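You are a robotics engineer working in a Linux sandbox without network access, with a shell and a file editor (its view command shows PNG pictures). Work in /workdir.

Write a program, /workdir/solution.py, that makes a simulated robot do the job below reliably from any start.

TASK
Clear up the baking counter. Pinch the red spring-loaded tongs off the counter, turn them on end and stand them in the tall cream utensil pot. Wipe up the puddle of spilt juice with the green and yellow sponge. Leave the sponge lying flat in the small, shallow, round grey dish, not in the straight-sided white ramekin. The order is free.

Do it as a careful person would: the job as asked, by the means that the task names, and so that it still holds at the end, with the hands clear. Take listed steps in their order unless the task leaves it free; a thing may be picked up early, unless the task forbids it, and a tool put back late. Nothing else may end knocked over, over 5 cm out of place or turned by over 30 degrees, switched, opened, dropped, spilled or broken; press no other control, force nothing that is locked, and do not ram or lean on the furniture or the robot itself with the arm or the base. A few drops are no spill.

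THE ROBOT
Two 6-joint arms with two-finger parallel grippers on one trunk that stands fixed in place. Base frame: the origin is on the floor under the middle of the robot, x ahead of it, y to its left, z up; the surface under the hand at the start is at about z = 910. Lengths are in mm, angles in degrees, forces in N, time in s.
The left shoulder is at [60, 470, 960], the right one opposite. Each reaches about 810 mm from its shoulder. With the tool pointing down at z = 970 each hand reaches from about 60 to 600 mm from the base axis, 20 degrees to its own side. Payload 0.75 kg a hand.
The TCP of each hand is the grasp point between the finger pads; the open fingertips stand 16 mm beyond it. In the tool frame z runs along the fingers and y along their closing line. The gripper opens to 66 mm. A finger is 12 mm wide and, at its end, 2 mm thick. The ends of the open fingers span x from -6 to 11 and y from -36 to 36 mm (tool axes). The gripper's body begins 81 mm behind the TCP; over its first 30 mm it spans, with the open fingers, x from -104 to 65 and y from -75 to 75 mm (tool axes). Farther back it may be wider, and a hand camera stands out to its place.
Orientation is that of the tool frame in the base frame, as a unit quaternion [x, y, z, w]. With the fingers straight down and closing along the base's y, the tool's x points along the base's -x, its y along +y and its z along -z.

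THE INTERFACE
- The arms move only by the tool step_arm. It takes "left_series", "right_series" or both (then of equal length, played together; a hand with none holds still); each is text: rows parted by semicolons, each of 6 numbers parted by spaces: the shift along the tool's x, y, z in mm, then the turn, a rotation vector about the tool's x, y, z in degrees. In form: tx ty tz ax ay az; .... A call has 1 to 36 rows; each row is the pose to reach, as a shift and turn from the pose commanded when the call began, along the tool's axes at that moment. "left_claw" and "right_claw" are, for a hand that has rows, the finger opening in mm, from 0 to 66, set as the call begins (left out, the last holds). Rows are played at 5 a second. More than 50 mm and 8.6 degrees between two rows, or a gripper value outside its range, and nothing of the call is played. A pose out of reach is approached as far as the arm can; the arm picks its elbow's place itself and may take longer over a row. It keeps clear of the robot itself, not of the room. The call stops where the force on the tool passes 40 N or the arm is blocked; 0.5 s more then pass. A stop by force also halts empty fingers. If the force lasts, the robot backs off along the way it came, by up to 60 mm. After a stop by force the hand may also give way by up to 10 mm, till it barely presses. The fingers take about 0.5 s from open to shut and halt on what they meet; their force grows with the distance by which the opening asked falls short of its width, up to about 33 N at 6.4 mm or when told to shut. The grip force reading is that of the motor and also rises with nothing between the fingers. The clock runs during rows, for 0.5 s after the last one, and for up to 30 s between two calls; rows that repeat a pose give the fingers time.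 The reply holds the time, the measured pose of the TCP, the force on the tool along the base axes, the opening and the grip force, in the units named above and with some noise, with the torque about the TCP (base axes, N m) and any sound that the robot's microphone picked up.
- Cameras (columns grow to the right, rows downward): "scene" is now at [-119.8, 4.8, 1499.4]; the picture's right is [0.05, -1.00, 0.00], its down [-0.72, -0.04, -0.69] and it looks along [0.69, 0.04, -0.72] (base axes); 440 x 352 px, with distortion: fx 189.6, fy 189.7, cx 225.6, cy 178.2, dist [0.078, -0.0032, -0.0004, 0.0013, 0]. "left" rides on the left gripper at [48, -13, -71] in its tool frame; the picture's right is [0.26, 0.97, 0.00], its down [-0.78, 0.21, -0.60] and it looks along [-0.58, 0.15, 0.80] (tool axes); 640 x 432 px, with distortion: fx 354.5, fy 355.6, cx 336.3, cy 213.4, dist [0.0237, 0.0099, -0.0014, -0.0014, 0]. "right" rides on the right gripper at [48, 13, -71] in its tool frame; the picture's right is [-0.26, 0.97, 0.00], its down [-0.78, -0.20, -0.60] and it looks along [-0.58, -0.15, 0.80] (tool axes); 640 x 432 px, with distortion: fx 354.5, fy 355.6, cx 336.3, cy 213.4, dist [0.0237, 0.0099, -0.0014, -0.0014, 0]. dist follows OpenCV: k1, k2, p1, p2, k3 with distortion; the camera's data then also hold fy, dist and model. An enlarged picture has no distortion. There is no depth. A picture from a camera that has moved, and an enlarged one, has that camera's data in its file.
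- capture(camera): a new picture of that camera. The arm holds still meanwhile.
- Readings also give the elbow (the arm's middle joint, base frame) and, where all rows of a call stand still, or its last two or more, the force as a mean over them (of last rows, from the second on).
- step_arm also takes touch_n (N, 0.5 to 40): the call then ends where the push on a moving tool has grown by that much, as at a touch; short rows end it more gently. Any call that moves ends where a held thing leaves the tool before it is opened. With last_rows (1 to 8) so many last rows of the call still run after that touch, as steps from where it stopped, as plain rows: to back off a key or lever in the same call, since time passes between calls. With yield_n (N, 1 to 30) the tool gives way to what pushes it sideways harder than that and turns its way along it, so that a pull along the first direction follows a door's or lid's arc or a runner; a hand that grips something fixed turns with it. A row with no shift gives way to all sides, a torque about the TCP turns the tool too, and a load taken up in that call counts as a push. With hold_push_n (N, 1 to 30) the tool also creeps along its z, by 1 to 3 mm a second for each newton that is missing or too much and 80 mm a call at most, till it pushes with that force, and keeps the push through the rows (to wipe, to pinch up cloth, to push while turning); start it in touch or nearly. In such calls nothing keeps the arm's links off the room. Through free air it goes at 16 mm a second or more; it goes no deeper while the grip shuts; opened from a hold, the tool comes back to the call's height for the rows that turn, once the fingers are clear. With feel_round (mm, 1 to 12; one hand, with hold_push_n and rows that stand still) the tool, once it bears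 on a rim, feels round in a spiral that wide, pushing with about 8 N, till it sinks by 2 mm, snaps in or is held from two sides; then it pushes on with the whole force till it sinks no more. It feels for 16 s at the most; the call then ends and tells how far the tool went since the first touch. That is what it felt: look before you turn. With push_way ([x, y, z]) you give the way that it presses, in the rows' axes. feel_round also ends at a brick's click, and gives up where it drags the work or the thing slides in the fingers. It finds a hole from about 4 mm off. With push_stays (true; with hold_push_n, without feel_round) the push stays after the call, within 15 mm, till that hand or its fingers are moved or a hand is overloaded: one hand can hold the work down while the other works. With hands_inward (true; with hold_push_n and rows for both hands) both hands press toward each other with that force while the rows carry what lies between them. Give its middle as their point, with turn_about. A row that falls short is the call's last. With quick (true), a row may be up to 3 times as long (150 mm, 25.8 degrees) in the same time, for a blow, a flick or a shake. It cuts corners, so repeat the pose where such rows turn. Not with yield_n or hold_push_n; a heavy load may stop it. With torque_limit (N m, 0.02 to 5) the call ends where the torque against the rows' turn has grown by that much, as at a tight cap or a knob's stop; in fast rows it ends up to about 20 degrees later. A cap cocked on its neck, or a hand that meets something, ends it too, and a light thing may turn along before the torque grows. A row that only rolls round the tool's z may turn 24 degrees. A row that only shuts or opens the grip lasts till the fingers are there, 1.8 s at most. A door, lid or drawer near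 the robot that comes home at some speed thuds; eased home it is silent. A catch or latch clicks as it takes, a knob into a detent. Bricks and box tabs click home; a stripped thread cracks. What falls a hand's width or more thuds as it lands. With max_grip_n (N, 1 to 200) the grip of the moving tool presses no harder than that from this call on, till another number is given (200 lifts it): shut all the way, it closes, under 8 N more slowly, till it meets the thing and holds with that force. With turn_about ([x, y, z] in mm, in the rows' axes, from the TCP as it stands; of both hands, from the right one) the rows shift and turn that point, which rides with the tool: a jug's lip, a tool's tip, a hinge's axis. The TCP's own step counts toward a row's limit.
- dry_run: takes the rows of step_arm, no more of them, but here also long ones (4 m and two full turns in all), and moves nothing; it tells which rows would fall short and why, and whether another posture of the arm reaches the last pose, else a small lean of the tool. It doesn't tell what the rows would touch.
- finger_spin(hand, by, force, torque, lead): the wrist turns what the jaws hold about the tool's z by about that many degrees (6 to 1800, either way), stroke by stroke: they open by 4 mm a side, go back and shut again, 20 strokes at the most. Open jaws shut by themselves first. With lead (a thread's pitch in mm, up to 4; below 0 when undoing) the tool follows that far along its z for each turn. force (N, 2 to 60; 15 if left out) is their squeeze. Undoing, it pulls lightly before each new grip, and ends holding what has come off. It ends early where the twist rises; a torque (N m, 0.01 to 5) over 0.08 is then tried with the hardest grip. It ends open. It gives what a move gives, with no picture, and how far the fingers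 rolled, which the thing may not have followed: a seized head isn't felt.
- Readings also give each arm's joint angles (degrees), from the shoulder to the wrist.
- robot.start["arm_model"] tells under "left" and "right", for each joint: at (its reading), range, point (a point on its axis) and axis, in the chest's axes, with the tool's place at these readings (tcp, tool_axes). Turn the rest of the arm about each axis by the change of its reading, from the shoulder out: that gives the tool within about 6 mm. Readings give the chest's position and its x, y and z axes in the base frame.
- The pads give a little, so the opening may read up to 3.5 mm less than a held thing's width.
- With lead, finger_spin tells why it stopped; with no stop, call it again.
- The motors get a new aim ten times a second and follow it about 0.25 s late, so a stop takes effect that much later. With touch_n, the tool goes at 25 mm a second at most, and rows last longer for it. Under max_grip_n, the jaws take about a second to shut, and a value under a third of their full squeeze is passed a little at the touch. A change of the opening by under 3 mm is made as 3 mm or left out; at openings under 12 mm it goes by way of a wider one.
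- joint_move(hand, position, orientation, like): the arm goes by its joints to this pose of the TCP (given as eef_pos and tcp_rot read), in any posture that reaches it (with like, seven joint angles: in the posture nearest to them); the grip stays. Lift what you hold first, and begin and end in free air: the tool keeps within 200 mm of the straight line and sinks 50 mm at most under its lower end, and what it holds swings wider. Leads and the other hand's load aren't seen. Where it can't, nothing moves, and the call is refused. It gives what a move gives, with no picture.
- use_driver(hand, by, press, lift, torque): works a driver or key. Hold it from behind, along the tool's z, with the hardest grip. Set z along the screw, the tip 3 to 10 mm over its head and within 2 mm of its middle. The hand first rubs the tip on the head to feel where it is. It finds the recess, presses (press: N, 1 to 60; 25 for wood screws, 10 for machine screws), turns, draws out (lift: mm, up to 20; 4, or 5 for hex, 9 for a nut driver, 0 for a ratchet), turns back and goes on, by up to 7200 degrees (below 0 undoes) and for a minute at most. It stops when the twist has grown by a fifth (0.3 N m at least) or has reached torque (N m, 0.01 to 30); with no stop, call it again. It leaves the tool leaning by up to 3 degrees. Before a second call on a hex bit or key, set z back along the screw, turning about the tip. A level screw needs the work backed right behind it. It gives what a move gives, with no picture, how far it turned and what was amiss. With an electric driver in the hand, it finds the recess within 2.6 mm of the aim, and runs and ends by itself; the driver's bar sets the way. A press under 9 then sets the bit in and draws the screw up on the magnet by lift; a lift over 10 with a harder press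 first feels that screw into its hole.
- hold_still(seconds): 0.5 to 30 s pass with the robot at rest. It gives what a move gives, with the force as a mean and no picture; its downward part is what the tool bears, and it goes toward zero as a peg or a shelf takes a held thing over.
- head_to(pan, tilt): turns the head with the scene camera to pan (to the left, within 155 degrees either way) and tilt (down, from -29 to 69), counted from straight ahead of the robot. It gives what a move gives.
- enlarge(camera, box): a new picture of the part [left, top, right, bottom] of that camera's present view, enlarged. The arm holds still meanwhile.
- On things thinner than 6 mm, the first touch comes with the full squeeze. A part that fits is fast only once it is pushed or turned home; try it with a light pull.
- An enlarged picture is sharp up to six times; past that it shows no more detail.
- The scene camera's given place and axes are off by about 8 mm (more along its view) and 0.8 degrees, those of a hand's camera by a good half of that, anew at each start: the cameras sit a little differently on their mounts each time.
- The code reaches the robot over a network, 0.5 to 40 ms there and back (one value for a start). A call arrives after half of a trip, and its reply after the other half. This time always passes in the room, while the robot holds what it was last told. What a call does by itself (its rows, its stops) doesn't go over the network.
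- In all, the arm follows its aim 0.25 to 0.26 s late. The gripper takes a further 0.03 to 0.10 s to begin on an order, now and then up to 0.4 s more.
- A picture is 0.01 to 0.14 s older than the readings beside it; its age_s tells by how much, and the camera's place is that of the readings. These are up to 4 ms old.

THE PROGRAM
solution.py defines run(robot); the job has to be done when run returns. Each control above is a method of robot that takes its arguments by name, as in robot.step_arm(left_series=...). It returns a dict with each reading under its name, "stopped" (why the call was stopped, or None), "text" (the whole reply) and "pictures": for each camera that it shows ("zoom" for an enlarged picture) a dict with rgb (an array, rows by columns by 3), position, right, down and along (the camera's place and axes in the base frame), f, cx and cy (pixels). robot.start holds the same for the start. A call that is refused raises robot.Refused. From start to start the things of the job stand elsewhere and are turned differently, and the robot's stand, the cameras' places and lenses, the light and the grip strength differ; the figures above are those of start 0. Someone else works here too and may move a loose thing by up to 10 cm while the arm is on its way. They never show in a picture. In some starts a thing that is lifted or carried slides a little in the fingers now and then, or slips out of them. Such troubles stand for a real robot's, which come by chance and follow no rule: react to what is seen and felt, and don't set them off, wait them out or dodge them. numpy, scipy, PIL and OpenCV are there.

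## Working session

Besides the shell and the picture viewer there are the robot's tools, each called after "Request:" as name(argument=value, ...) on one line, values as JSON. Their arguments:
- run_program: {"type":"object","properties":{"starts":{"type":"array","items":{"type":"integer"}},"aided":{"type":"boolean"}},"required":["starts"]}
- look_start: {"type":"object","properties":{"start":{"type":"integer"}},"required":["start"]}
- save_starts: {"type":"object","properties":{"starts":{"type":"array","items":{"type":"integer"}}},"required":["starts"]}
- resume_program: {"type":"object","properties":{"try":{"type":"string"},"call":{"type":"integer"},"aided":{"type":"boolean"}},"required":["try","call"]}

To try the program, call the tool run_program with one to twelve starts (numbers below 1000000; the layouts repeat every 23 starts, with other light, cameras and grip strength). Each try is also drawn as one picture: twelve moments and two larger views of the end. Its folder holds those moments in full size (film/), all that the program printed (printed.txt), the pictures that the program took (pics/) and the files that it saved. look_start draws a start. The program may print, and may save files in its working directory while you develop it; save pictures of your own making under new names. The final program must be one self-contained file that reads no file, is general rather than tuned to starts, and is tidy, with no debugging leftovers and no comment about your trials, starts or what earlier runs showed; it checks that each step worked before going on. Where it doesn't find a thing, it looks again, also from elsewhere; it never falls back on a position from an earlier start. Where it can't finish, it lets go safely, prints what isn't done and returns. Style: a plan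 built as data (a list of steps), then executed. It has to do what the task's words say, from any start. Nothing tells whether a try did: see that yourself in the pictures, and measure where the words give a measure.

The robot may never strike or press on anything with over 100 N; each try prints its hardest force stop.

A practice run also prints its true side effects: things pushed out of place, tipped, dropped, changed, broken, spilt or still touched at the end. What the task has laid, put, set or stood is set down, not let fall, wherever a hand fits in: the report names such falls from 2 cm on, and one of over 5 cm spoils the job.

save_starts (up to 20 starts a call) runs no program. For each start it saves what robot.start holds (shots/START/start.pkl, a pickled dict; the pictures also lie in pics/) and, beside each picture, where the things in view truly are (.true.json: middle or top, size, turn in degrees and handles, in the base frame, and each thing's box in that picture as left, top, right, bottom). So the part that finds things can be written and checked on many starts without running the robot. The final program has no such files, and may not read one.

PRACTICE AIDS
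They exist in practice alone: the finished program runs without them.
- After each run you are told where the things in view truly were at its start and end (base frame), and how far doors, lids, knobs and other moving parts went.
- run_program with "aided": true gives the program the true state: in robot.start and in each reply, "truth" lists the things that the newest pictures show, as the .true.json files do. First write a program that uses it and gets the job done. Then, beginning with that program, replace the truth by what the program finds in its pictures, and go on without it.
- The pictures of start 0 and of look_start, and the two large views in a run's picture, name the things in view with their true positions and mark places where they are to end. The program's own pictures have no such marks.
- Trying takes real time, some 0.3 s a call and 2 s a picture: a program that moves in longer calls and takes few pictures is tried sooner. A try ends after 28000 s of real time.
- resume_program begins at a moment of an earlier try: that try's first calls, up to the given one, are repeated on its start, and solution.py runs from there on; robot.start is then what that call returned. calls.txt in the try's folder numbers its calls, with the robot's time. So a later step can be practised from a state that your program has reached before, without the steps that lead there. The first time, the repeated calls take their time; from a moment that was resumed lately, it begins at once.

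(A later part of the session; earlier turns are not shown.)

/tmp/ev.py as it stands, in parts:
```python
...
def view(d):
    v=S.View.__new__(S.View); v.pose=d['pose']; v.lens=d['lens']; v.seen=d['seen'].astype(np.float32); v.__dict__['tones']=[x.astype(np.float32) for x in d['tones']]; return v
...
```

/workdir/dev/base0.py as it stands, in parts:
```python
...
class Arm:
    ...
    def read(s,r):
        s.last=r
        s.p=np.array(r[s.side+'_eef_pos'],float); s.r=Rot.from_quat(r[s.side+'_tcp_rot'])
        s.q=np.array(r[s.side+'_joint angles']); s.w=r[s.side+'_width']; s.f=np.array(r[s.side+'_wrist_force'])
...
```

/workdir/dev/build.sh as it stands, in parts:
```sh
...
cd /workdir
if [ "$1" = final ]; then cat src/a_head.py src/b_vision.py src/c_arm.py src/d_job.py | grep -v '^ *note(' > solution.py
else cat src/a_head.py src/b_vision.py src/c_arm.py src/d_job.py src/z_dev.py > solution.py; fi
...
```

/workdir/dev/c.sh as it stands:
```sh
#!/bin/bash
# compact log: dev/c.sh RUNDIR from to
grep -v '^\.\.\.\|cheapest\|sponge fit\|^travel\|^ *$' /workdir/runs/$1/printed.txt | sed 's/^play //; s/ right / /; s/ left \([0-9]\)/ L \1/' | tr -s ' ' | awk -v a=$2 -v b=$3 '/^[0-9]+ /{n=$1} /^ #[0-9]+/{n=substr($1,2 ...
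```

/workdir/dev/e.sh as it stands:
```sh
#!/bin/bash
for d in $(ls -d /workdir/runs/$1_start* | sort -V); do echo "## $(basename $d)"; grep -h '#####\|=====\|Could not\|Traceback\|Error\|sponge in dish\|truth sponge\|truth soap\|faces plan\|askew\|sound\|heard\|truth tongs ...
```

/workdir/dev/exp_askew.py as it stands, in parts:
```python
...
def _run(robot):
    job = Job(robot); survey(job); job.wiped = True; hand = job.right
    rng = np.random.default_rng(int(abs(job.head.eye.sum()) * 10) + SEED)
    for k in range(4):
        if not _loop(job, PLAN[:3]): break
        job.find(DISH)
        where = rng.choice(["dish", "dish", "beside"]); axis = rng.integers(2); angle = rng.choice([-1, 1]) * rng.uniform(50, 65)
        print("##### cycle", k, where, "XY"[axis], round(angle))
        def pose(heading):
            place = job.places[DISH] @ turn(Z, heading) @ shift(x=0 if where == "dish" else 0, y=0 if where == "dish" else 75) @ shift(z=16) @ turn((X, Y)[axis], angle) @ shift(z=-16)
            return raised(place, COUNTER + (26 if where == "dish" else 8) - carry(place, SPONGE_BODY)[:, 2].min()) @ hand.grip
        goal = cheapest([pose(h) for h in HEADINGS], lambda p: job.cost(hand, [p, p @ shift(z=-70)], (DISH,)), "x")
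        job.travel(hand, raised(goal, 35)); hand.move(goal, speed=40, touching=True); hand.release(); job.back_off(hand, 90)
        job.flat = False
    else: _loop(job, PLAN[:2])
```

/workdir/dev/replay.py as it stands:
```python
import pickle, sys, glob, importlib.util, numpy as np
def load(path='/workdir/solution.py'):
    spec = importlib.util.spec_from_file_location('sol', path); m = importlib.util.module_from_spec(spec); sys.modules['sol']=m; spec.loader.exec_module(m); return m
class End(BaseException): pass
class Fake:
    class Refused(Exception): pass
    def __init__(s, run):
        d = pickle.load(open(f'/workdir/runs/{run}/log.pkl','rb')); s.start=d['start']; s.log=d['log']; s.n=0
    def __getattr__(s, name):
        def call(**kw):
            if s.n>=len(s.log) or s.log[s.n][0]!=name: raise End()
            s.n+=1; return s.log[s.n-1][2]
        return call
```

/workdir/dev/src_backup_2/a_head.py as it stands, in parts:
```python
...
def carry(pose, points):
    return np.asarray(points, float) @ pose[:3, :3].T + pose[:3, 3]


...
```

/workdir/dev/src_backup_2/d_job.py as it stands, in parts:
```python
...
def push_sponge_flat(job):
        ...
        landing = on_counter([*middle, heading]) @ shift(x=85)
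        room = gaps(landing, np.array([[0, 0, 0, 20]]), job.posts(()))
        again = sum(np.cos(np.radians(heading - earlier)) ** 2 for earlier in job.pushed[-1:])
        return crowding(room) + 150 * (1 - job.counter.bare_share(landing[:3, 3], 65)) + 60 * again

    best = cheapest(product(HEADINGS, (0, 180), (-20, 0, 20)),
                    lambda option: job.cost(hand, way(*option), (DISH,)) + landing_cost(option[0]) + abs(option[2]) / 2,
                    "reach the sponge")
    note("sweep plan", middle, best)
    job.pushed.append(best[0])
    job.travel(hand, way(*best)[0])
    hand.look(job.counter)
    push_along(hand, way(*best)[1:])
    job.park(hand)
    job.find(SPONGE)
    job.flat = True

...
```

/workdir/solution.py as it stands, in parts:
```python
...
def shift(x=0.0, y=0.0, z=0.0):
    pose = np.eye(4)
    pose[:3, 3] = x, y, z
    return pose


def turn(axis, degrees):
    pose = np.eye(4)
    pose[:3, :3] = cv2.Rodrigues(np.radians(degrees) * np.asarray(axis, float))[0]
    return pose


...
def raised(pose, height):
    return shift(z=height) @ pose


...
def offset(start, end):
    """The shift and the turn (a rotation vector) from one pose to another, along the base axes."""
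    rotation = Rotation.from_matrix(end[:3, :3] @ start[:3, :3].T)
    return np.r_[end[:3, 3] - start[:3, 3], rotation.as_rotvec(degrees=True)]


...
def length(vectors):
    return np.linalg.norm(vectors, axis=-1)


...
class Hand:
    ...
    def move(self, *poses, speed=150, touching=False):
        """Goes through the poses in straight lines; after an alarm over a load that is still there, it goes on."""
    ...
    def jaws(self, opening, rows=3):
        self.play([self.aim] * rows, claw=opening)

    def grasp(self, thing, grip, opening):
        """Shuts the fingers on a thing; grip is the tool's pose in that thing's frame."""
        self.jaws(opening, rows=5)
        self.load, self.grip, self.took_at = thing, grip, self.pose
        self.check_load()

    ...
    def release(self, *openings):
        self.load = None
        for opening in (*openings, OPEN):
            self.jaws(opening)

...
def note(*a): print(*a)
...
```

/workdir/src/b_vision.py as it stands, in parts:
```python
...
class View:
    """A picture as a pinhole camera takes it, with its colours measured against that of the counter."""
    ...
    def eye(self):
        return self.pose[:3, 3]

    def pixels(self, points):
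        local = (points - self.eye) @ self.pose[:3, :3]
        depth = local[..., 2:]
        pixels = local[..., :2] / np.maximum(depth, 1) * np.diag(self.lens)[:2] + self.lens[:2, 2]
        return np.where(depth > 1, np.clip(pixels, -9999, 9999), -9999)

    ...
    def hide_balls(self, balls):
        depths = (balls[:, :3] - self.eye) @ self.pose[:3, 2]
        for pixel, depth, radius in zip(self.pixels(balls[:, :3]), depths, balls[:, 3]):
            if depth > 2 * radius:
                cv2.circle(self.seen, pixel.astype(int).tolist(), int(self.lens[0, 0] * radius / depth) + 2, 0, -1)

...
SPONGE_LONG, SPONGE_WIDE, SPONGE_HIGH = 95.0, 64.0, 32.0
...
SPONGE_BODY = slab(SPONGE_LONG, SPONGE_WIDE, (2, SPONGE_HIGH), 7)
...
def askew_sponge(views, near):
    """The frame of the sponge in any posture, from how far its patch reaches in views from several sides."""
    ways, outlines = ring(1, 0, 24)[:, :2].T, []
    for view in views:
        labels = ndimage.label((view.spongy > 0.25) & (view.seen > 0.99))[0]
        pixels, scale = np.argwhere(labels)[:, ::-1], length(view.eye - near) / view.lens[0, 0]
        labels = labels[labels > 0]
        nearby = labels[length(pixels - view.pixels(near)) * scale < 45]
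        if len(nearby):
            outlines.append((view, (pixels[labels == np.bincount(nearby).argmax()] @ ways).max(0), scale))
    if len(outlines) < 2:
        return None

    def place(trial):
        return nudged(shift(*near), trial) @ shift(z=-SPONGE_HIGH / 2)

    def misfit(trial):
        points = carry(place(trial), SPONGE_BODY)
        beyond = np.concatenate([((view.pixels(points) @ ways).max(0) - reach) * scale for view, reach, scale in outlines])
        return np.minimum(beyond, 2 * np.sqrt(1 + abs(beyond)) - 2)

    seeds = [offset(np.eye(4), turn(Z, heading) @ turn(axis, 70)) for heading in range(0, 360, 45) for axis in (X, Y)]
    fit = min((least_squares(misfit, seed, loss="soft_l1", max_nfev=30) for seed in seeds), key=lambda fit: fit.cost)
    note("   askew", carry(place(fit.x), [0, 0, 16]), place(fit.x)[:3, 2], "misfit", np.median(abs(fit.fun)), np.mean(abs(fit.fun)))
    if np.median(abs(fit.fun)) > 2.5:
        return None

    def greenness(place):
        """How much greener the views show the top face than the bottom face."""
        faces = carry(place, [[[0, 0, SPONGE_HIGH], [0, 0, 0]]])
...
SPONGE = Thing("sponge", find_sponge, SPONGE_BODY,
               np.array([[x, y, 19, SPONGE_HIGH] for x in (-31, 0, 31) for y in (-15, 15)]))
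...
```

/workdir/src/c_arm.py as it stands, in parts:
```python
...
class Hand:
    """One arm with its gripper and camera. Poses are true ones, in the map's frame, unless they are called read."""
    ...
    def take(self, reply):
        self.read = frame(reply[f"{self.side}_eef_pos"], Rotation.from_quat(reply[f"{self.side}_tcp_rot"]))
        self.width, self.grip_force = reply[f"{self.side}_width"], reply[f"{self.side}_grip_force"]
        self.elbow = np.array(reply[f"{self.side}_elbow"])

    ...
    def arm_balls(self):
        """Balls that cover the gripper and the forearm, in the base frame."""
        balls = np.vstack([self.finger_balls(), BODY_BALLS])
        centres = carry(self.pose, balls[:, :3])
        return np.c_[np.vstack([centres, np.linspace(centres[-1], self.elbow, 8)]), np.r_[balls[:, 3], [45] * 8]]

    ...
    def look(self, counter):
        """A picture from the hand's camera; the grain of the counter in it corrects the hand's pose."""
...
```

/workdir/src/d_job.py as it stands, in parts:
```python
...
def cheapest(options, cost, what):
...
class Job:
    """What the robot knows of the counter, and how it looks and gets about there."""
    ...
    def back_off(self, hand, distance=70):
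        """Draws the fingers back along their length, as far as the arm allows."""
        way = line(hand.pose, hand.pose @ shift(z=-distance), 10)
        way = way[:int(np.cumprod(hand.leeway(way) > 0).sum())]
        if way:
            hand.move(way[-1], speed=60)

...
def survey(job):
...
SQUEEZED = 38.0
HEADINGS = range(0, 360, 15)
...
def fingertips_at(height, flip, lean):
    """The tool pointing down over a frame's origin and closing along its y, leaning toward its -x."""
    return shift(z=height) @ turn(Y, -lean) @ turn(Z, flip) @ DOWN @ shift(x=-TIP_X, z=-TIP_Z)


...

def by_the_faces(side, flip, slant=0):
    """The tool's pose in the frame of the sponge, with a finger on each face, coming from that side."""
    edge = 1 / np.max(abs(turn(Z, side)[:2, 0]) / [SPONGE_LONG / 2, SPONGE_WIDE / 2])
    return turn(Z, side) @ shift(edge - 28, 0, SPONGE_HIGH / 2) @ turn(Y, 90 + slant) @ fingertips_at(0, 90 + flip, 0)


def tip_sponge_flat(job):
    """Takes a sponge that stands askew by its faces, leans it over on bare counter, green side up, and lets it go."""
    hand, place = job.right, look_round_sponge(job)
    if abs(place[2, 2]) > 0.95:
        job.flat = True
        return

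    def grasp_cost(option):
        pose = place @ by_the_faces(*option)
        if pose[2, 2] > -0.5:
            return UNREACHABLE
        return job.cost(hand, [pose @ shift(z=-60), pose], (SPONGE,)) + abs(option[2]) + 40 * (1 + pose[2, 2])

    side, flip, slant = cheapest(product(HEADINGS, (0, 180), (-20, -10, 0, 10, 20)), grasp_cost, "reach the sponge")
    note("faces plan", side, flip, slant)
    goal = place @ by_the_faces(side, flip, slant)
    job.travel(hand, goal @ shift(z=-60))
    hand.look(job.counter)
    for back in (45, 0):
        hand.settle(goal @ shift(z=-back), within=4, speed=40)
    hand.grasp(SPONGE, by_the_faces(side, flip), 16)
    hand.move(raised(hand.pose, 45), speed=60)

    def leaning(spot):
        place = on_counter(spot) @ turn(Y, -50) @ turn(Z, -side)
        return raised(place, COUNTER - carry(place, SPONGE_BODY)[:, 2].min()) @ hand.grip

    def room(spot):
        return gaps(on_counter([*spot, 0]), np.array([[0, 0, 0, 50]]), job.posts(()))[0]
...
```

Request:
run_program(starts=[1,6,13,18], aided=true)

```text
start 1: the program ran to its end; ended at 103 s after 79 calls; force stops 0; side effects: cubby sponge was laid on the spill, not wiped over it; picture: runs/034_start1/film.png
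truly, at the start (base frame, mm): tongs middle [293.0, 231.0, 925.0], turned -125.0 degrees; utensil pot middle [421.0, 14.0, 975.0], turned 68.0 degrees; sponge middle [450.0, -120.0, 926.0]; soap dish middle [450.0, -262.0, 926.0], turned -106.0 degrees; egg steamer lid middle [426.0, -630.0, 1024.0], turned to -0.0 degrees (shut 0.0, open 95.0); egg steamer switch middle [327.0, -618.0, 937.0], turned to 0.0 degrees (shut 0.0, open 16.0); egg steamer middle [431.0, -630.0, 949.0], turned -90.0 degrees; orange half middle [575.0, -425.0, 931.0], turned -90.0 degrees; stand mixer beater middle [660.0, 450.0, 1041.0], turned to 0.0 degrees (shut 0.0, open 180.0); mixer bowl middle [660.0, 432.0, 1026.0], turned -90.0 degrees; orange half middle [595.0, -345.0, 931.0], turned -90.0 degrees; flat plate middle [605.0, -390.0, 912.0], turned -90.0 degrees; juice glass middle [630.0, -560.0, 953.0], turned -90.0 degrees; orange half middle [650.0, -400.0, 931.0], turned -90.0 degrees; egg middle [568.0, -212.0, 934.0], turned -176.0 degrees; stand mixer head middle [741.0, 450.0, 1196.0], turned to -0.0 degrees (shut 0.0, open 50.0)
truly, at the end (base frame, mm): tongs middle [293.0, 231.0, 925.0], turned -125.0 degrees; utensil pot middle [421.0, 14.0, 975.0], turned 68.0 degrees; sponge middle [479.0, -283.0, 958.0]; soap dish middle [450.0, -262.0, 926.0], turned -106.0 degrees; egg steamer lid middle [426.0, -630.0, 1024.0], turned to -0.0 degrees (shut 0.0, open 95.0); egg steamer switch middle [327.0, -618.0, 937.0], turned to 0.0 degrees (shut 0.0, open 16.0); egg steamer middle [431.0, -630.0, 949.0], turned -90.0 degrees; orange half middle [575.0, -425.0, 931.0], turned -90.0 degrees; orange half middle [595.0, -345.0, 931.0], turned -90.0 degrees; stand mixer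 beater middle [660.0, 450.0, 1041.0], turned to 0.0 degrees (shut 0.0, open 180.0); mixer bowl middle [660.0, 432.0, 1026.0], turned -90.0 degrees; flat plate middle [605.0, -390.0, 912.0], turned -90.0 degrees; egg middle [568.0, -212.0, 934.0], turned -176.0 degrees; orange half middle [650.0, -400.0, 931.0], turned -90.0 degrees; egg middle [567.0, -155.0, 934.0], turned 147.0 degrees; juice glass middle [630.0, -560.0, 953.0], turned -90.0 degrees
truly, parts that move: egg steamer lid turns from 0 (shut) to 95 (open) degrees: -0 at the start, -0 to -0 on the way, -0 at the end; egg steamer switch turns from 0 (shut) to 16 (open) degrees: 0 at the start, 0 to 0 on the way, 0 at the end; stand mixer beater turns from 0 (shut) to 180 (open) degrees: 0 at the start, 0 to 0 on the way, 0 at the end; stand mixer head turns from 0 (shut) to 50 (open) degrees: -0 at the start, -0 to -0 on the way, -0 at the end; kitchen scale tare button slides from 0 (shut) to 2 (open) mm: -0 at the start, -0 to -0 on the way, -0 at the end; scone ring drawer slides from 0 (shut) to 359 (open) mm: 0 at the start, 0 to 0 on the way, 0 at the end

start 6: the program ran to its end; ended at 109 s after 79 calls; force stops 0; side effects: cubby sponge is still touched; cubby sponge was laid on the spill, not wiped over it; picture: runs/034_start6/film.png
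truly, at the start (base frame, mm): tongs middle [380.0, 89.0, 925.0], turned -163.0 degrees; utensil pot middle [450.0, -50.0, 975.0], turned -90.0 degrees; sponge middle [499.0, -182.0, 926.0]; soap dish middle [411.0, -359.0, 926.0], turned 132.0 degrees; stand mixer beater middle [710.0, 400.0, 1041.0], turned to 0.0 degrees (shut 0.0, open 180.0); mixer bowl middle [710.0, 382.0, 1026.0], turned -90.0 degrees
truly, at the end (base frame, mm): tongs middle [380.0, 89.0, 925.0], turned -163.0 degrees; utensil pot middle [450.0, -50.0, 975.0], turned -90.0 degrees; sponge middle [294.0, -398.0, 1122.0]; soap dish middle [416.0, -358.0, 926.0], turned 133.0 degrees; egg steamer switch middle [377.0, -668.0, 937.0], turned to 0.0 degrees (shut 0.0, open 16.0); egg steamer lid middle [476.0, -680.0, 1024.0], turned to -0.0 degrees (shut 0.0, open 95.0); egg steamer middle [481.0, -680.0, 949.0], turned -90.0 degrees; orange half middle [625.0, -475.0, 931.0], turned -90.0 degrees; egg middle [618.0, -262.0, 934.0], turned -176.0 degrees; orange half middle [645.0, -395.0, 931.0], turned -90.0 degrees; flat plate middle [655.0, -440.0, 912.0], turned -90.0 degrees; egg middle [617.0, -205.0, 934.0], turned 147.0 degrees; stand mixer beater middle [710.0, 400.0, 1041.0], turned to 0.0 degrees (shut 0.0, open 180.0); mixer bowl middle [710.0, 382.0, 1026.0], turned -90.0 degrees; egg dish middle [635.0, -231.0, 921.0], turned -90.0 degrees; scone ring drawer middle [507.0, -340.0, 755.0], slid to 0.0 (shut 0.0, open 359.0)
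truly, parts that move: stand mixer beater turns from 0 (shut) to 180 (open) degrees: 0 at the start, 0 to 0 on the way, 0 at the end; scone ring drawer slides from 0 (shut) to 359 (open) mm: 0 at the start, 0 to 0 on the way, 0 at the end; egg steamer switch turns from 0 (shut) to 16 (open) degrees: 0 at the start, 0 to 0 on the way, 0 at the end; egg steamer lid turns from 0 (shut) to 95 (open) degrees: -0 at the start, -0 to -0 on the way, -0 at the end; sandwich press plate turns from 0 (shut) to 100 (open) degrees: -0 at the start, -0 to -0 on the way, -0 at the end; string drawer slides from 0 (shut) to 359 (open) mm: 0 at the start, 0 to 0 on the way, 0 at the end

start 13: the program ran to its end; ended at 188 s after 131 calls; force stops 0; side effects: cubby sponge on the floor; scrap dish was pushed out of place; cubby sponge was dropped, not set down; picture: runs/034_start13/film.png
truly, at the start (base frame, mm): tongs middle [465.0, 302.0, 925.0], turned 113.0 degrees; utensil pot middle [463.0, -14.0, 975.0], turned -82.0 degrees; sponge middle [550.0, -197.0, 926.0]; soap dish middle [410.0, -344.0, 926.0], turned 129.0 degrees
truly, at the end (base frame, mm): tongs middle [465.0, 302.0, 925.0], turned 113.0 degrees; utensil pot middle [463.0, -14.0, 975.0], turned -82.0 degrees; soap dish middle [434.0, -329.0, 926.0], turned 164.0 degrees; egg steamer switch middle [427.0, -668.0, 937.0], turned to 0.0 degrees (shut 0.0, open 16.0); egg steamer lid middle [526.0, -680.0, 1024.0], turned to -0.0 degrees (shut 0.0, open 95.0); egg steamer middle [531.0, -680.0, 949.0], turned -90.0 degrees
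truly, parts that move: scone ring drawer slides from 0 (shut) to 359 (open) mm: 0 at the start, 0 to 0 on the way, 0 at the end; egg steamer switch turns from 0 (shut) to 16 (open) degrees: 0 at the start, 0 to 0 on the way, 0 at the end; egg steamer lid turns from 0 (shut) to 95 (open) degrees: -0 at the start, -0 to -0 on the way, -0 at the end; kitchen scale tare button slides from 0 (shut) to 2 (open) mm: -0 at the start, -0 to -0 on the way, -0 at the end; tea towel drawer slides from 0 (shut) to 359 (open) mm: 0 at the start, 0 to 0 on the way, 0 at the end; sandwich press plate turns from 0 (shut) to 100 (open) degrees: -0 at the start, -0 to -0 on the way, -0 at the end; utensil drawer slides from 0 (shut) to 359 (open) mm: 0 at the start, 0 to 0 on the way, 0 at the end

start 18: the program ran to its end; ended at 119 s after 95 calls; force stops 0; side effects: cubby sponge is still touched; cubby sponge was laid on the spill, not wiped over it; picture: runs/034_start18/film.png
truly, at the start (base frame, mm): tongs middle [372.0, 312.0, 925.0], turned 34.0 degrees; utensil pot middle [398.0, 69.0, 975.0], turned -14.0 degrees; sponge middle [476.0, -167.0, 926.0]; soap dish middle [382.0, -276.0, 926.0], turned -176.0 degrees; egg steamer lid middle [476.0, -580.0, 1024.0], turned to -0.0 degrees (shut 0.0, open 95.0); egg steamer switch middle [377.0, -568.0, 937.0], turned to 0.0 degrees (shut 0.0, open 16.0); egg steamer middle [481.0, -580.0, 949.0], turned -90.0 degrees; orange half middle [625.0, -375.0, 931.0], turned -90.0 degrees; stand mixer beater middle [710.0, 500.0, 1041.0], turned to 0.0 degrees (shut 0.0, open 180.0); mixer bowl middle [710.0, 482.0, 1026.0], turned -90.0 degrees; juice glass middle [680.0, -510.0, 953.0], turned -90.0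 degrees; orange half middle [645.0, -295.0, 931.0], turned -90.0 degrees; flat plate middle [655.0, -340.0, 912.0], turned -90.0 degrees
truly, at the end (base frame, mm): tongs middle [372.0, 312.0, 925.0], turned 34.0 degrees; utensil pot middle [398.0, 69.0, 975.0], turned -14.0 degrees; sponge middle [263.0, -392.0, 1128.0]; soap dish middle [382.0, -276.0, 926.0], turned -176.0 degrees; egg steamer switch middle [377.0, -568.0, 937.0], turned to 0.0 degrees (shut 0.0, open 16.0); egg steamer lid middle [476.0, -580.0, 1024.0], turned to -0.0 degrees (shut 0.0, open 95.0); egg steamer middle [481.0, -580.0, 949.0], turned -90.0 degrees; orange half middle [625.0, -375.0, 931.0], turned -90.0 degrees; orange half middle [645.0, -295.0, 931.0], turned -90.0 degrees; kitchen scale tare button middle [594.0, 165.0, 929.0], slid to -0.0 (shut 0.0, open 2.0); flat plate middle [655.0, -340.0, 912.0], turned -90.0 degrees; utensil drawer middle [507.0, 320.0, 755.0], slid to 0.0 (shut 0.0, open 359.0)
truly, parts that move: egg steamer lid turns from 0 (shut) to 95 (open) degrees: -0 at the start, -0 to -0 on the way, -0 at the end; egg steamer switch turns from 0 (shut) to 16 (open) degrees: 0 at the start, 0 to 0 on the way, 0 at the end; stand mixer beater turns from 0 (shut) to 180 (open) degrees: 0 at the start, 0 to 0 on the way, 0 at the end; scone ring drawer slides from 0 (shut) to 359 (open) mm: 0 at the start, 0 to 0 on the way, 0 at the end; utensil drawer slides from 0 (shut) to 359 (open) mm: 0 at the start, 0 to 0 on the way, 0 at the end; kitchen scale tare button slides from 0 (shut) to 2 (open) mm: -0 at the start, -0 to -0 on the way, -0 at the end
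```

```bash
cd /workdir; sed -i "s/sweep plan/faces plan\\\\|askew/" dev/e.sh; bash dev/e.sh 034 100 | sed 's/ #2 [^|]*|//g'
```

```text
## 034_start1
pick up sponge| #19 sponge [461, -120, 942] top 959|
##### cycle 0 dish Y 59|tip sponge flat| #25 sponge [479, -283, 958] top 974| askew [ 462. -287.6 971.1] [-0.5 0.1 0.8] misfit 3.6954960135650214 11.77761966905663|Could not tip sponge flat sponge cannot be made out|tip sponge flat| askew [ 460.8 -289.8 971.4] [-0.6 0.1 0.8] misfit 4.264093946832462 11.32138586416489|Could not tip sponge flat sponge cannot be made out|tip sponge flat| askew [ 461. -289.8 971.1] [-0.6 0.1 0.8] misfit 426402346152671 11.28979190725764|Could not tip sponge flat sponge cannot be made out|tip sponge flat| askew [ 462.1 -286.6 971.3] [-0.6 0.1 0.8] misfit 3.6539759571415362 11.57852938870362|Could not tip sponge flat sponge cannot be made out|tip sponge flat| askew [ 461.1 -290.8 969.8] [-0.6 0.1 0.8] misfit 4.125623448264059 11.146038476908036|Could not tip sponge flat sponge cannot be made out|tip sponge flat|Could not: GIVE UP|
## 034_start6
pick up sponge| #19 sponge [510, -185, 945] top 962|
##### cycle 0 beside X 63|tip sponge flat| #25 sponge [294, -398, 1128] top 1158| #25 soap dish [416, -358, 926] 133 0 None [910, 941]| #32 sponge [449, -454, 1089] top 1121| #34 sponge [424, -637, 1086] top 1120|Could not tip sponge flat sponge cannot be made out|tip sponge flat| #36 sponge [295, -400, 1125] top 1148| #43 sponge [454, -454, 1091] top 1122| #45 sponge [431, -639, 1086] top 1118|Could not tip sponge flat sponge cannot be made out|tip sponge flat| #47 sponge [293, -398, 1122] top 1145| #54 sponge [445, -450, 1094] top 1125| #56 sponge [418, -637, 1087] top 1120|Could not tip sponge flat sponge cannot be made out|tip sponge flat| #58 sponge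 [293, -397, 1125] top 1148| #65 sponge [450, -452, 1091] top 1122| #67 sponge [425, -636, 1085] top 1117| askew [ 427. -544.1 986.3] [ 0.3 -0.5 -0.8] misfit 1240630336195717 13.126812123891007|Could not tip sponge flat sponge cannot be made out|tip sponge flat| #69 sponge [295, -397, 1124] top 1147| #76 sponge [453, -451, 1091] top 1121| #78 sponge [431, -636, 1086] top 1117|Could not tip sponge flat sponge cannot be made out|tip sponge flat|Could not: GIVE UP|
## 034_start13
pick up sponge| #19 sponge [562, -199, 955] top 972|
##### cycle 0 beside X -55|tip sponge flat| #26 sponge [398, -280, 943] top 975| askew [ 405.5 -281.6 943.9] [-0.3 0.6 0.7] misfit 0.6953806566942062 1.1246157657421065|faces plan 105 0 -20| #46 sponge [405, -173, 926] top 942| #46 soap dish [434, -329, 926] 164 0 None [910, 941]|pick up sponge| #59 sponge [403, -163, 947] top 964|
##### cycle 1 dish Y 63|tip sponge flat| #65 sponge [274, -405, 1120] top 1141| #69 sponge [274, -405, 1120] top 1140| #71 ['heard: thud, thud']| #72 sponge [-390, -774, 16] top 32|Could not tip sponge flat sponge cannot be made out|tip sponge flat|Could not tip sponge flat sponge is nowhere to be seen|tip sponge flat|Could not tip sponge flat sponge is nowhere to be seen|tip sponge flat|Could not tip sponge flat sponge is nowhere to be seen|tip sponge flat|Could not tip sponge flat sponge is nowhere to be seen|tip sponge flat|Could not: GIVE UP|
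## 034_start18
pick up sponge| #20 sponge [477, -157, 951] top 968|
##### cycle 0 dish Y 59|tip sponge flat| #26 sponge [260, -391, 1131] top 1155| #31 sponge [301, -355, 1123] top 1140| #33 sponge [304, -157, 1122] top 1140| #36 sponge [262, -391, 1127] top 1150|Could not tip sponge flat sponge is nowhere to be seen|tip sponge flat| #40 sponge [262, -391, 1126] top 1150| #45 sponge [301, -353, 1120] top 1136| #47 sponge [303, -156, 1120] top 1139| #50 sponge [262, -391, 1128] top 1152|Could not tip sponge flat sponge is nowhere to be seen|tip sponge flat| #59 sponge [302, -354, 1121] top 1137| #61 sponge [305, -156, 1119] top 1137| #64 sponge [262, -392, 1127] top 1151|Could not tip sponge flat sponge is nowhere to be seen|tip sponge flat| #73 sponge [302, -353, 1121] top 1138| #75 sponge [305, -157, 1120] top 1138| #78 sponge [262, -392, 1129] top 1153| #80 sponge [262, -392, 1129] top 1152|Could not tip sponge flat sponge is nowhere to be seen|tip sponge flat| #82 sponge [261, -392, 1128] top 1152| #87 sponge [302, -352, 1120] top 1137| #89 sponge [305, -157, 1121] top 1139| #92 sponge [263, -391, 1129] top 1153|Could not tip sponge flat sponge is nowhere to be seen|tip sponge flat|Could not: GIVE UP|
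```

View /workdir/runs/034_start13/film.png

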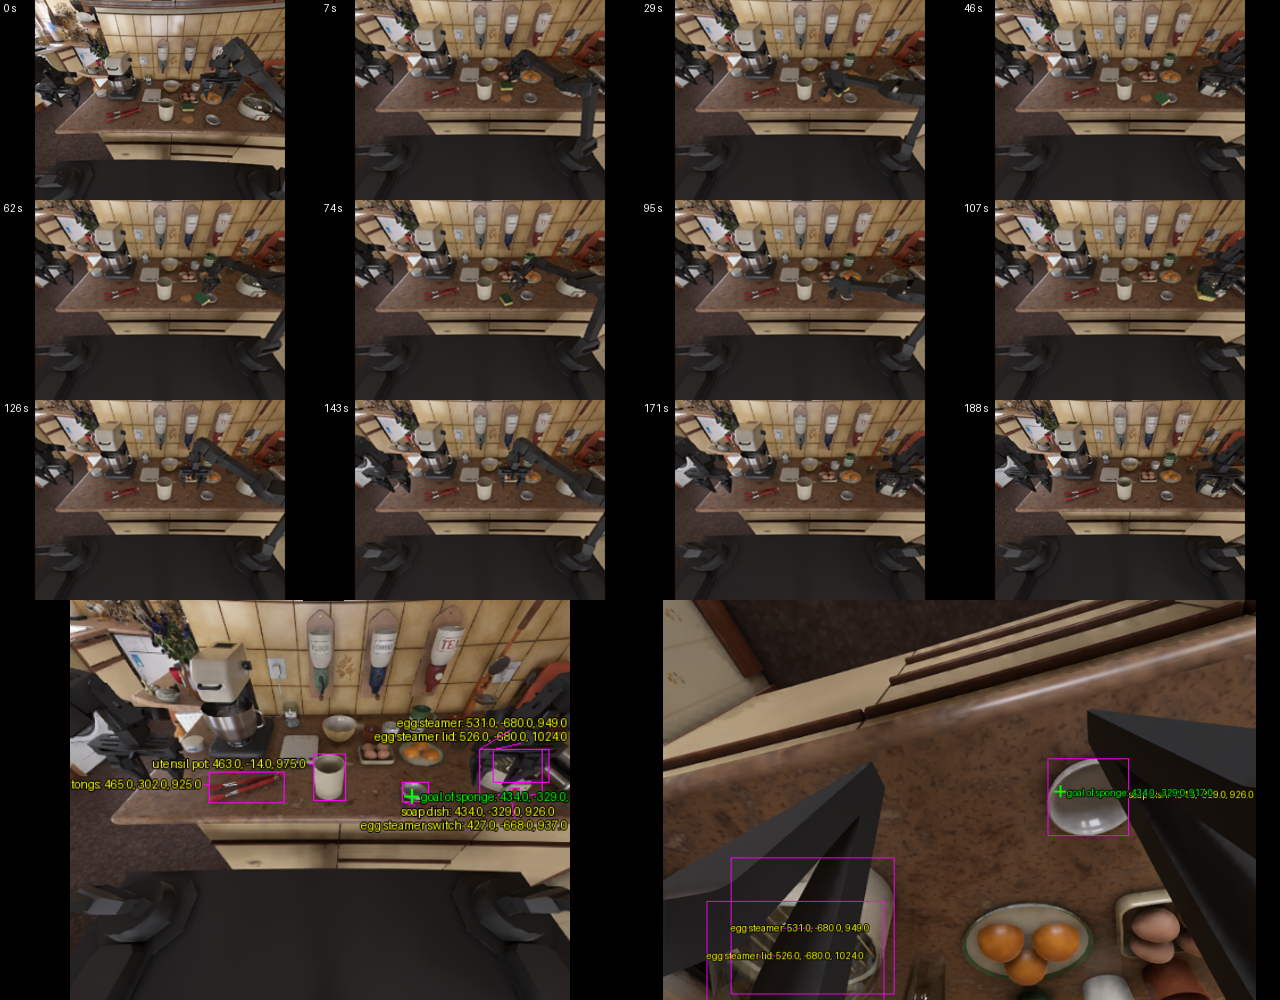

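```bash
cd /workdir; cat > /tmp/ask2.py <<'E'
import sys,glob,os,pickle,time; sys.path.insert(0,'/workdir/dev')
from replay import *
import cv2
S=load(); S.note=lambda *a: print(*a) if 'askew' in a[0] else None
np.set_printoptions(precision=2)
class R:
    def __init__(s,start): s.start=start
    def capture(s,**k): return s.rep
rows=[]
for arg in sys.argv[1:]:
    run,calls=arg.split(':'); calls=[int(c) for c in calls.split(',')]
    f=Fake(run); job=S.Job(f); S.survey(job); r=R(f.start); hand=S.Hand(r,'right'); views=[]
    for i,(n,k,rep) in enumerate(f.log[:max(calls)]):
        if n=='step_arm' and 'right_series' in k: hand.take(rep)
        if n=='capture' and k['camera']=='right': r.rep=rep; v=hand.look(job.counter)
        elif n=='enlarge': v=S.View(rep['pictures']['zoom']); v.white=job.head.white; v.hide_balls(hand.arm_balls())
        if i+1 in calls:
            views.append(v)
            for t in rep['truth']:
                if t['name']=='sponge': tr=t
    off=job.places[S.POT][:3,3]-[*[t for t in f.log[1][2]['truth'] if t['name']=='utensil pot'][0]['centre'][:2],910]
    c=np.array(tr['centre'])+off; print(run,calls,'truth',c,tr['top_z'])
    pl=S.askew_sponge(views[:3],np.r_[c[:2]+[10,-5],942])
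    ims=[]
    for v in views:
        im=v.rgb.clip(0,255).astype(np.uint8).copy()
        cs,_=cv2.findContours(((v.spongy>0.25)&(v.seen>0.99)).astype(np.uint8),cv2.RETR_LIST,cv2.CHAIN_APPROX_NONE); cv2.drawContours(im,cs,-1,(255,255,255),1)
        for k,col in ((0,(255,0,0)),(1,(0,255,255))) if pl is not None else ():
            pts=v.pixels(S.carry(pl,S.SPONGE_BODY[16*k:16*k+16])); cv2.polylines(im,[pts.astype(np.int32)],True,col,1)
        ims.append(cv2.resize(im,(384,260),interpolation=cv2.INTER_AREA))
    while len(ims)<4: ims.append(np.zeros((260,384,3),np.uint8))
    rows.append(np.hstack(ims))
cv2.imwrite('/workdir/view/a.png',np.vstack(rows)[...,::-1])
E
grep -n "" runs/034_start1/calls.txt | sed -n '29,36p' | cut -c1-80; grep -n "" runs/034_start13/calls.txt | sed -n '30,48p' | cut -c1-60;  bash dev/c.sh 034_start13 35 47 | cut -c1-150
```

```text
29:29 34.7 s enlarge
30:30 34.8 s enlarge
31:31 37.6 s step_arm
32:32 37.7 s capture
33:33 43.5 s step_arm
34:34 43.6 s capture
35:35 47.9 s step_arm
36:36 47.9 s enlarge
30:30 46.2 s enlarge
31:31 46.3 s enlarge
32:32 49.1 s step_arm
33:33 49.1 s capture
34:34 55.1 s step_arm
35:35 55.2 s capture
36:36 59.4 s step_arm
37:37 59.4 s capture
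38:38 61.6 s step_arm
39:39 63.7 s step_arm
40:40 65.5 s step_arm
41:41 67.2 s step_arm
42:42 69.2 s step_arm
43:43 70.8 s step_arm
44:44 72.1 s step_arm
45:45 74.2 s step_arm
46:46 74.3 s enlarge
47:47 74.5 s enlarge
48:48 76.7 s step_arm

36 12 -> [ 436.7 -307.7 1018.5] lag [ 0.7 0.9 -7.6] f [0.6, -1.0, 5.5] w 65.8 0.1  left [-1.1 1.6 -3.
look error [ 8.9 -5.6 1.5 -4.3 1.6 0.1] at [ 438.4 -304.7 1017.3]
38 5 -> [ 433.1 -304.7 999.7] lag [-2.3 1.4 4.4] f [18.9, 3.4, 2.7] w 65.8 0.0  left [-2.5 3.1 2.3
39 8 -> [ 417.3 -288.9 961.5] lag [-2.7 1.4 4. ] f [16.4, 2.4, 1.0] w 65.8 0.0  left [-1.5 1.1 0.3
40 5 -> [ 415.8 -286.8 962.7] lag [-1.2 -0.7 2.8] f [1.1, 0.4, 1.7] w 11.8 17.6 stopped in row 2 (right hand): the held thing left the tool; the comma
41 6 -> [ 416.6 -286.3 1004.9] lag [-0. 0.8 11.1] f [-0.5, 0.4, -8.5] w 15.8 10.4  left [-0.8 -0.5 2.8
42 6 -> [ 424. -179.9 989.3] lag [ 2.2 2.8 -1. ] f [-14.5, -7.8, -0.8] w 15.8 10.2  left [-0.6 -0. 3.1
43 5 -> [ 422.1 -179.9 966. ] lag [-1.1 1.7 -5.5] f [2.6, 0.2, 6.5] w 15.8 10.5  left [ 1.3 -0.
44 3 -> [ 421.6 -179. 964.2] lag [-0.6 0.8 -3.7] f [-5.4, -1.2, 2.0] w 66.0 0.1 
45 8 -> [ 443.1 -215.6 1016.2] lag [ 0.1 -0.9 12.3] f [-2.3, 1.1, -7.9] w 66.0 0.0  left [ 1.4 -2.4
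 #46 truth sponge [405.0, -173.0, 926.0] None None 942.0 None
 #46 truth soap dish [434.0, -329.0, 926.0] 164.0 0 None [910.0, 941.0]
find sponge [ 412.2 -171.5 910. ] 20.3 moved 133.5
===== pick up the sponge
find sponge [ 412.2 -171.5 910. ] 20.3 moved 0.1
sponge plan (0, 0, -1)
```

```bash
cd /workdir; python3 /tmp/ask2.py 034_start1:30,32,34 034_start13:31,33,35,37; grep "truth soap" runs/034_start13/printed.txt
```

```text
034_start1 [30, 32, 34] truth [ 468.16 -291.19  958.  ] 974.0
   askew [ 462.04 -287.62  970.99] [-0.55  0.13  0.83] misfit 3.67280081641951 11.47781016281488
034_start13 [31, 33, 35, 37] truth [ 412.3  -273.79  943.  ] 975.0
   askew [ 405.54 -281.63  943.91] [-0.31  0.63  0.71] misfit 0.7027993553253828 1.1374323008613045
   #2 truth soap dish [410.0, -344.0, 926.0] 129.0 0 None [910.0, 941.0]
   #46 truth soap dish [434.0, -329.0, 926.0] 164.0 0 None [910.0, 941.0]
```

View /workdir/view/a.png

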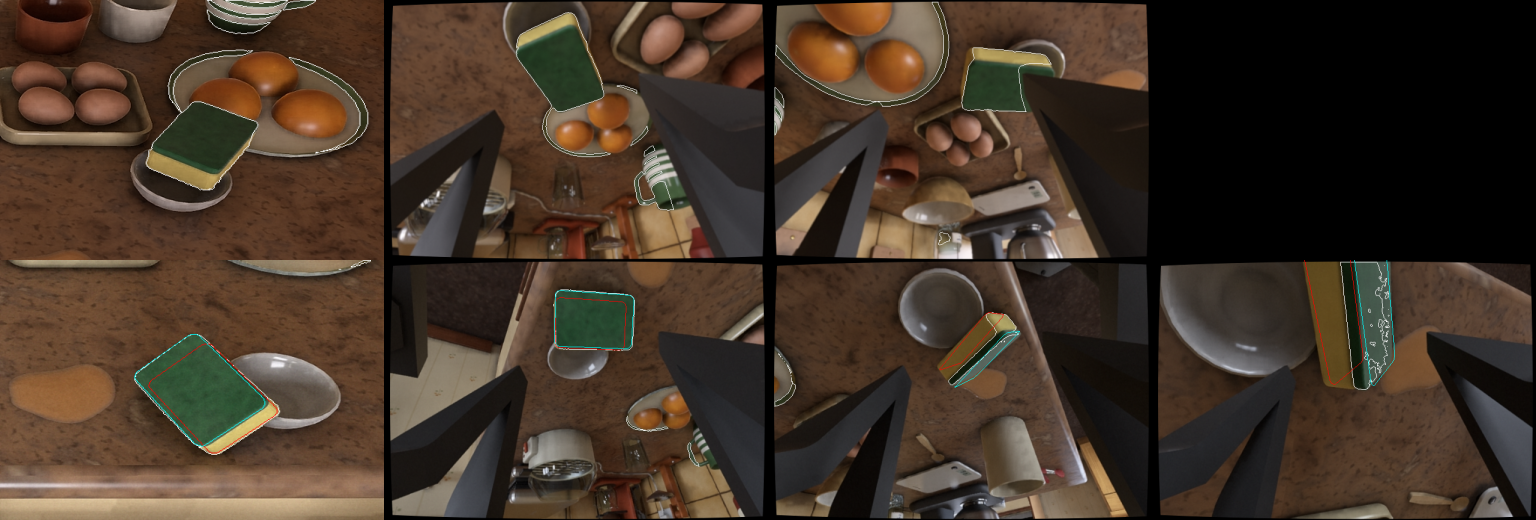

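```bash
cd /workdir; python3 - <<'E'
p='src/b_vision.py'; s=open(p).read()
s=s.replace('''        labels = ndimage.label((view.spongy > 0.25) & (view.seen > 0.99))[0]
        pixels, scale = np.argwhere(labels)[:, ::-1], length(view.eye - near) / view.lens[0, 0]
        labels = labels[labels > 0]
''','''        scale = length(view.eye - near) / view.lens[0, 0]
        brush = cv2.getStructuringElement(cv2.MORPH_ELLIPSE, (int(5 / scale) * 2 + 1,) * 2)
        patches = cv2.morphologyEx(((view.spongy > 0.2) & (view.seen > 0.99)).astype(np.uint8), cv2.MORPH_OPEN, brush)
        pixels, labels = np.argwhere(patches)[:, ::-1], ndimage.label(patches)[0][patches > 0]
''')
s=s.replace("seeds = [offset(np.eye(4), turn(Z, heading) @ turn(axis, 70)) for heading in range(0, 360, 45) for axis in (X, Y)]",
"seeds = [offset(np.eye(4), turn(Z, heading) @ turn(axis, tilt))\n             for heading in range(0, 360, 45) for axis, tilt in ((X, 0), (X, 70), (Y, 70))]")
open(p,'w').write(s)
p='src/d_job.py'; s=open(p).read()
old=s[s.index("def by_the_faces"):s.index("def tip_sponge_flat")]
new='''def by_the_faces(side, aside, flip, slant=0):
    """The tool's pose in the frame of the sponge, with a finger on each face, coming in from that side."""
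    inner = np.array([SPONGE_LONG, SPONGE_WIDE]) / 2 - 18
    spot = np.clip(carry(turn(Z, side + aside), 60 * X)[:2], -inner, inner)
    return shift(*spot, SPONGE_HIGH / 2) @ turn(Z, side) @ turn(Y, 90 + slant) @ fingertips_at(-6, 90 + flip, 0)


'''
s=s.replace(old,new)
s=s.replace('''abs(option[2]) + 40 * (1 + pose[2, 2])

    side, flip, slant = cheapest(product(HEADINGS, (0, 180), (-20, -10, 0, 10, 20)), grasp_cost, "reach the sponge")
    note("faces plan", side, flip, slant)
    goal = place @ by_the_faces(side, flip, slant)
''','''(abs(option[1]) + abs(option[3])) / 2 + 40 * (1 + pose[2, 2])

    side, aside, flip, slant = cheapest(product(HEADINGS, (-30, 0, 30), (0, 180), (-20, 0, 20)), grasp_cost, "reach the sponge")
    note("faces plan", side, aside, flip, slant)
    goal = place @ by_the_faces(side, aside, flip, slant)
''')
s=s.replace("hand.grasp(SPONGE, by_the_faces(side, flip), 16)","hand.grasp(SPONGE, by_the_faces(side, aside, flip), 18)")
open(p,'w').write(s)
p='dev/exp_askew.py'; s=open(p).read()
s=s.replace("hand.release(); job.back_off(hand, 90)","""pl = hand.load_place; g = hand.grip; hand.release()
        d = np.sign(pl[2, 0]) if axis else np.sign(g[0, 0])
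        hand.move(pl @ shift(85 * d, 0, 6) @ g, speed=40, touching=True); hand.move(raised(hand.pose, 50))
        hand.jaws(SQUEEZED)
        if hand.squeezes: print("Could not: hooked by generator"); return
        hand.release()""").replace("hand.move(goal, speed=40, touching=True); pl","hand.move(goal, speed=40, touching=True); pl")
s=s.replace("axis = rng.integers(2)","axis = int(rng.random() < 0.25)")
open(p,'w').write(s)
E
bash dev/build.sh; python3 /tmp/ask2.py 034_start1:30,32,34 034_start13:31,33,35,37;  cat dev/exp_askew.py >> solution.py; echo "SEED = 1" >> solution.py; python3 -m py_compile solution.py
```

```text
034_start1 [30, 32, 34] truth [ 468.16 -291.19  958.  ] 974.0
   askew [ 463.35 -289.77  955.16] [0.02 0.   1.  ] misfit 0.47935753452371244 1.0062431680809292
034_start13 [31, 33, 35, 37] truth [ 412.3  -273.79  943.  ] 975.0
   askew [ 406.11 -281.89  943.19] [-0.36  0.67  0.65] misfit 0.8030347659998375 1.3637034301173918
```

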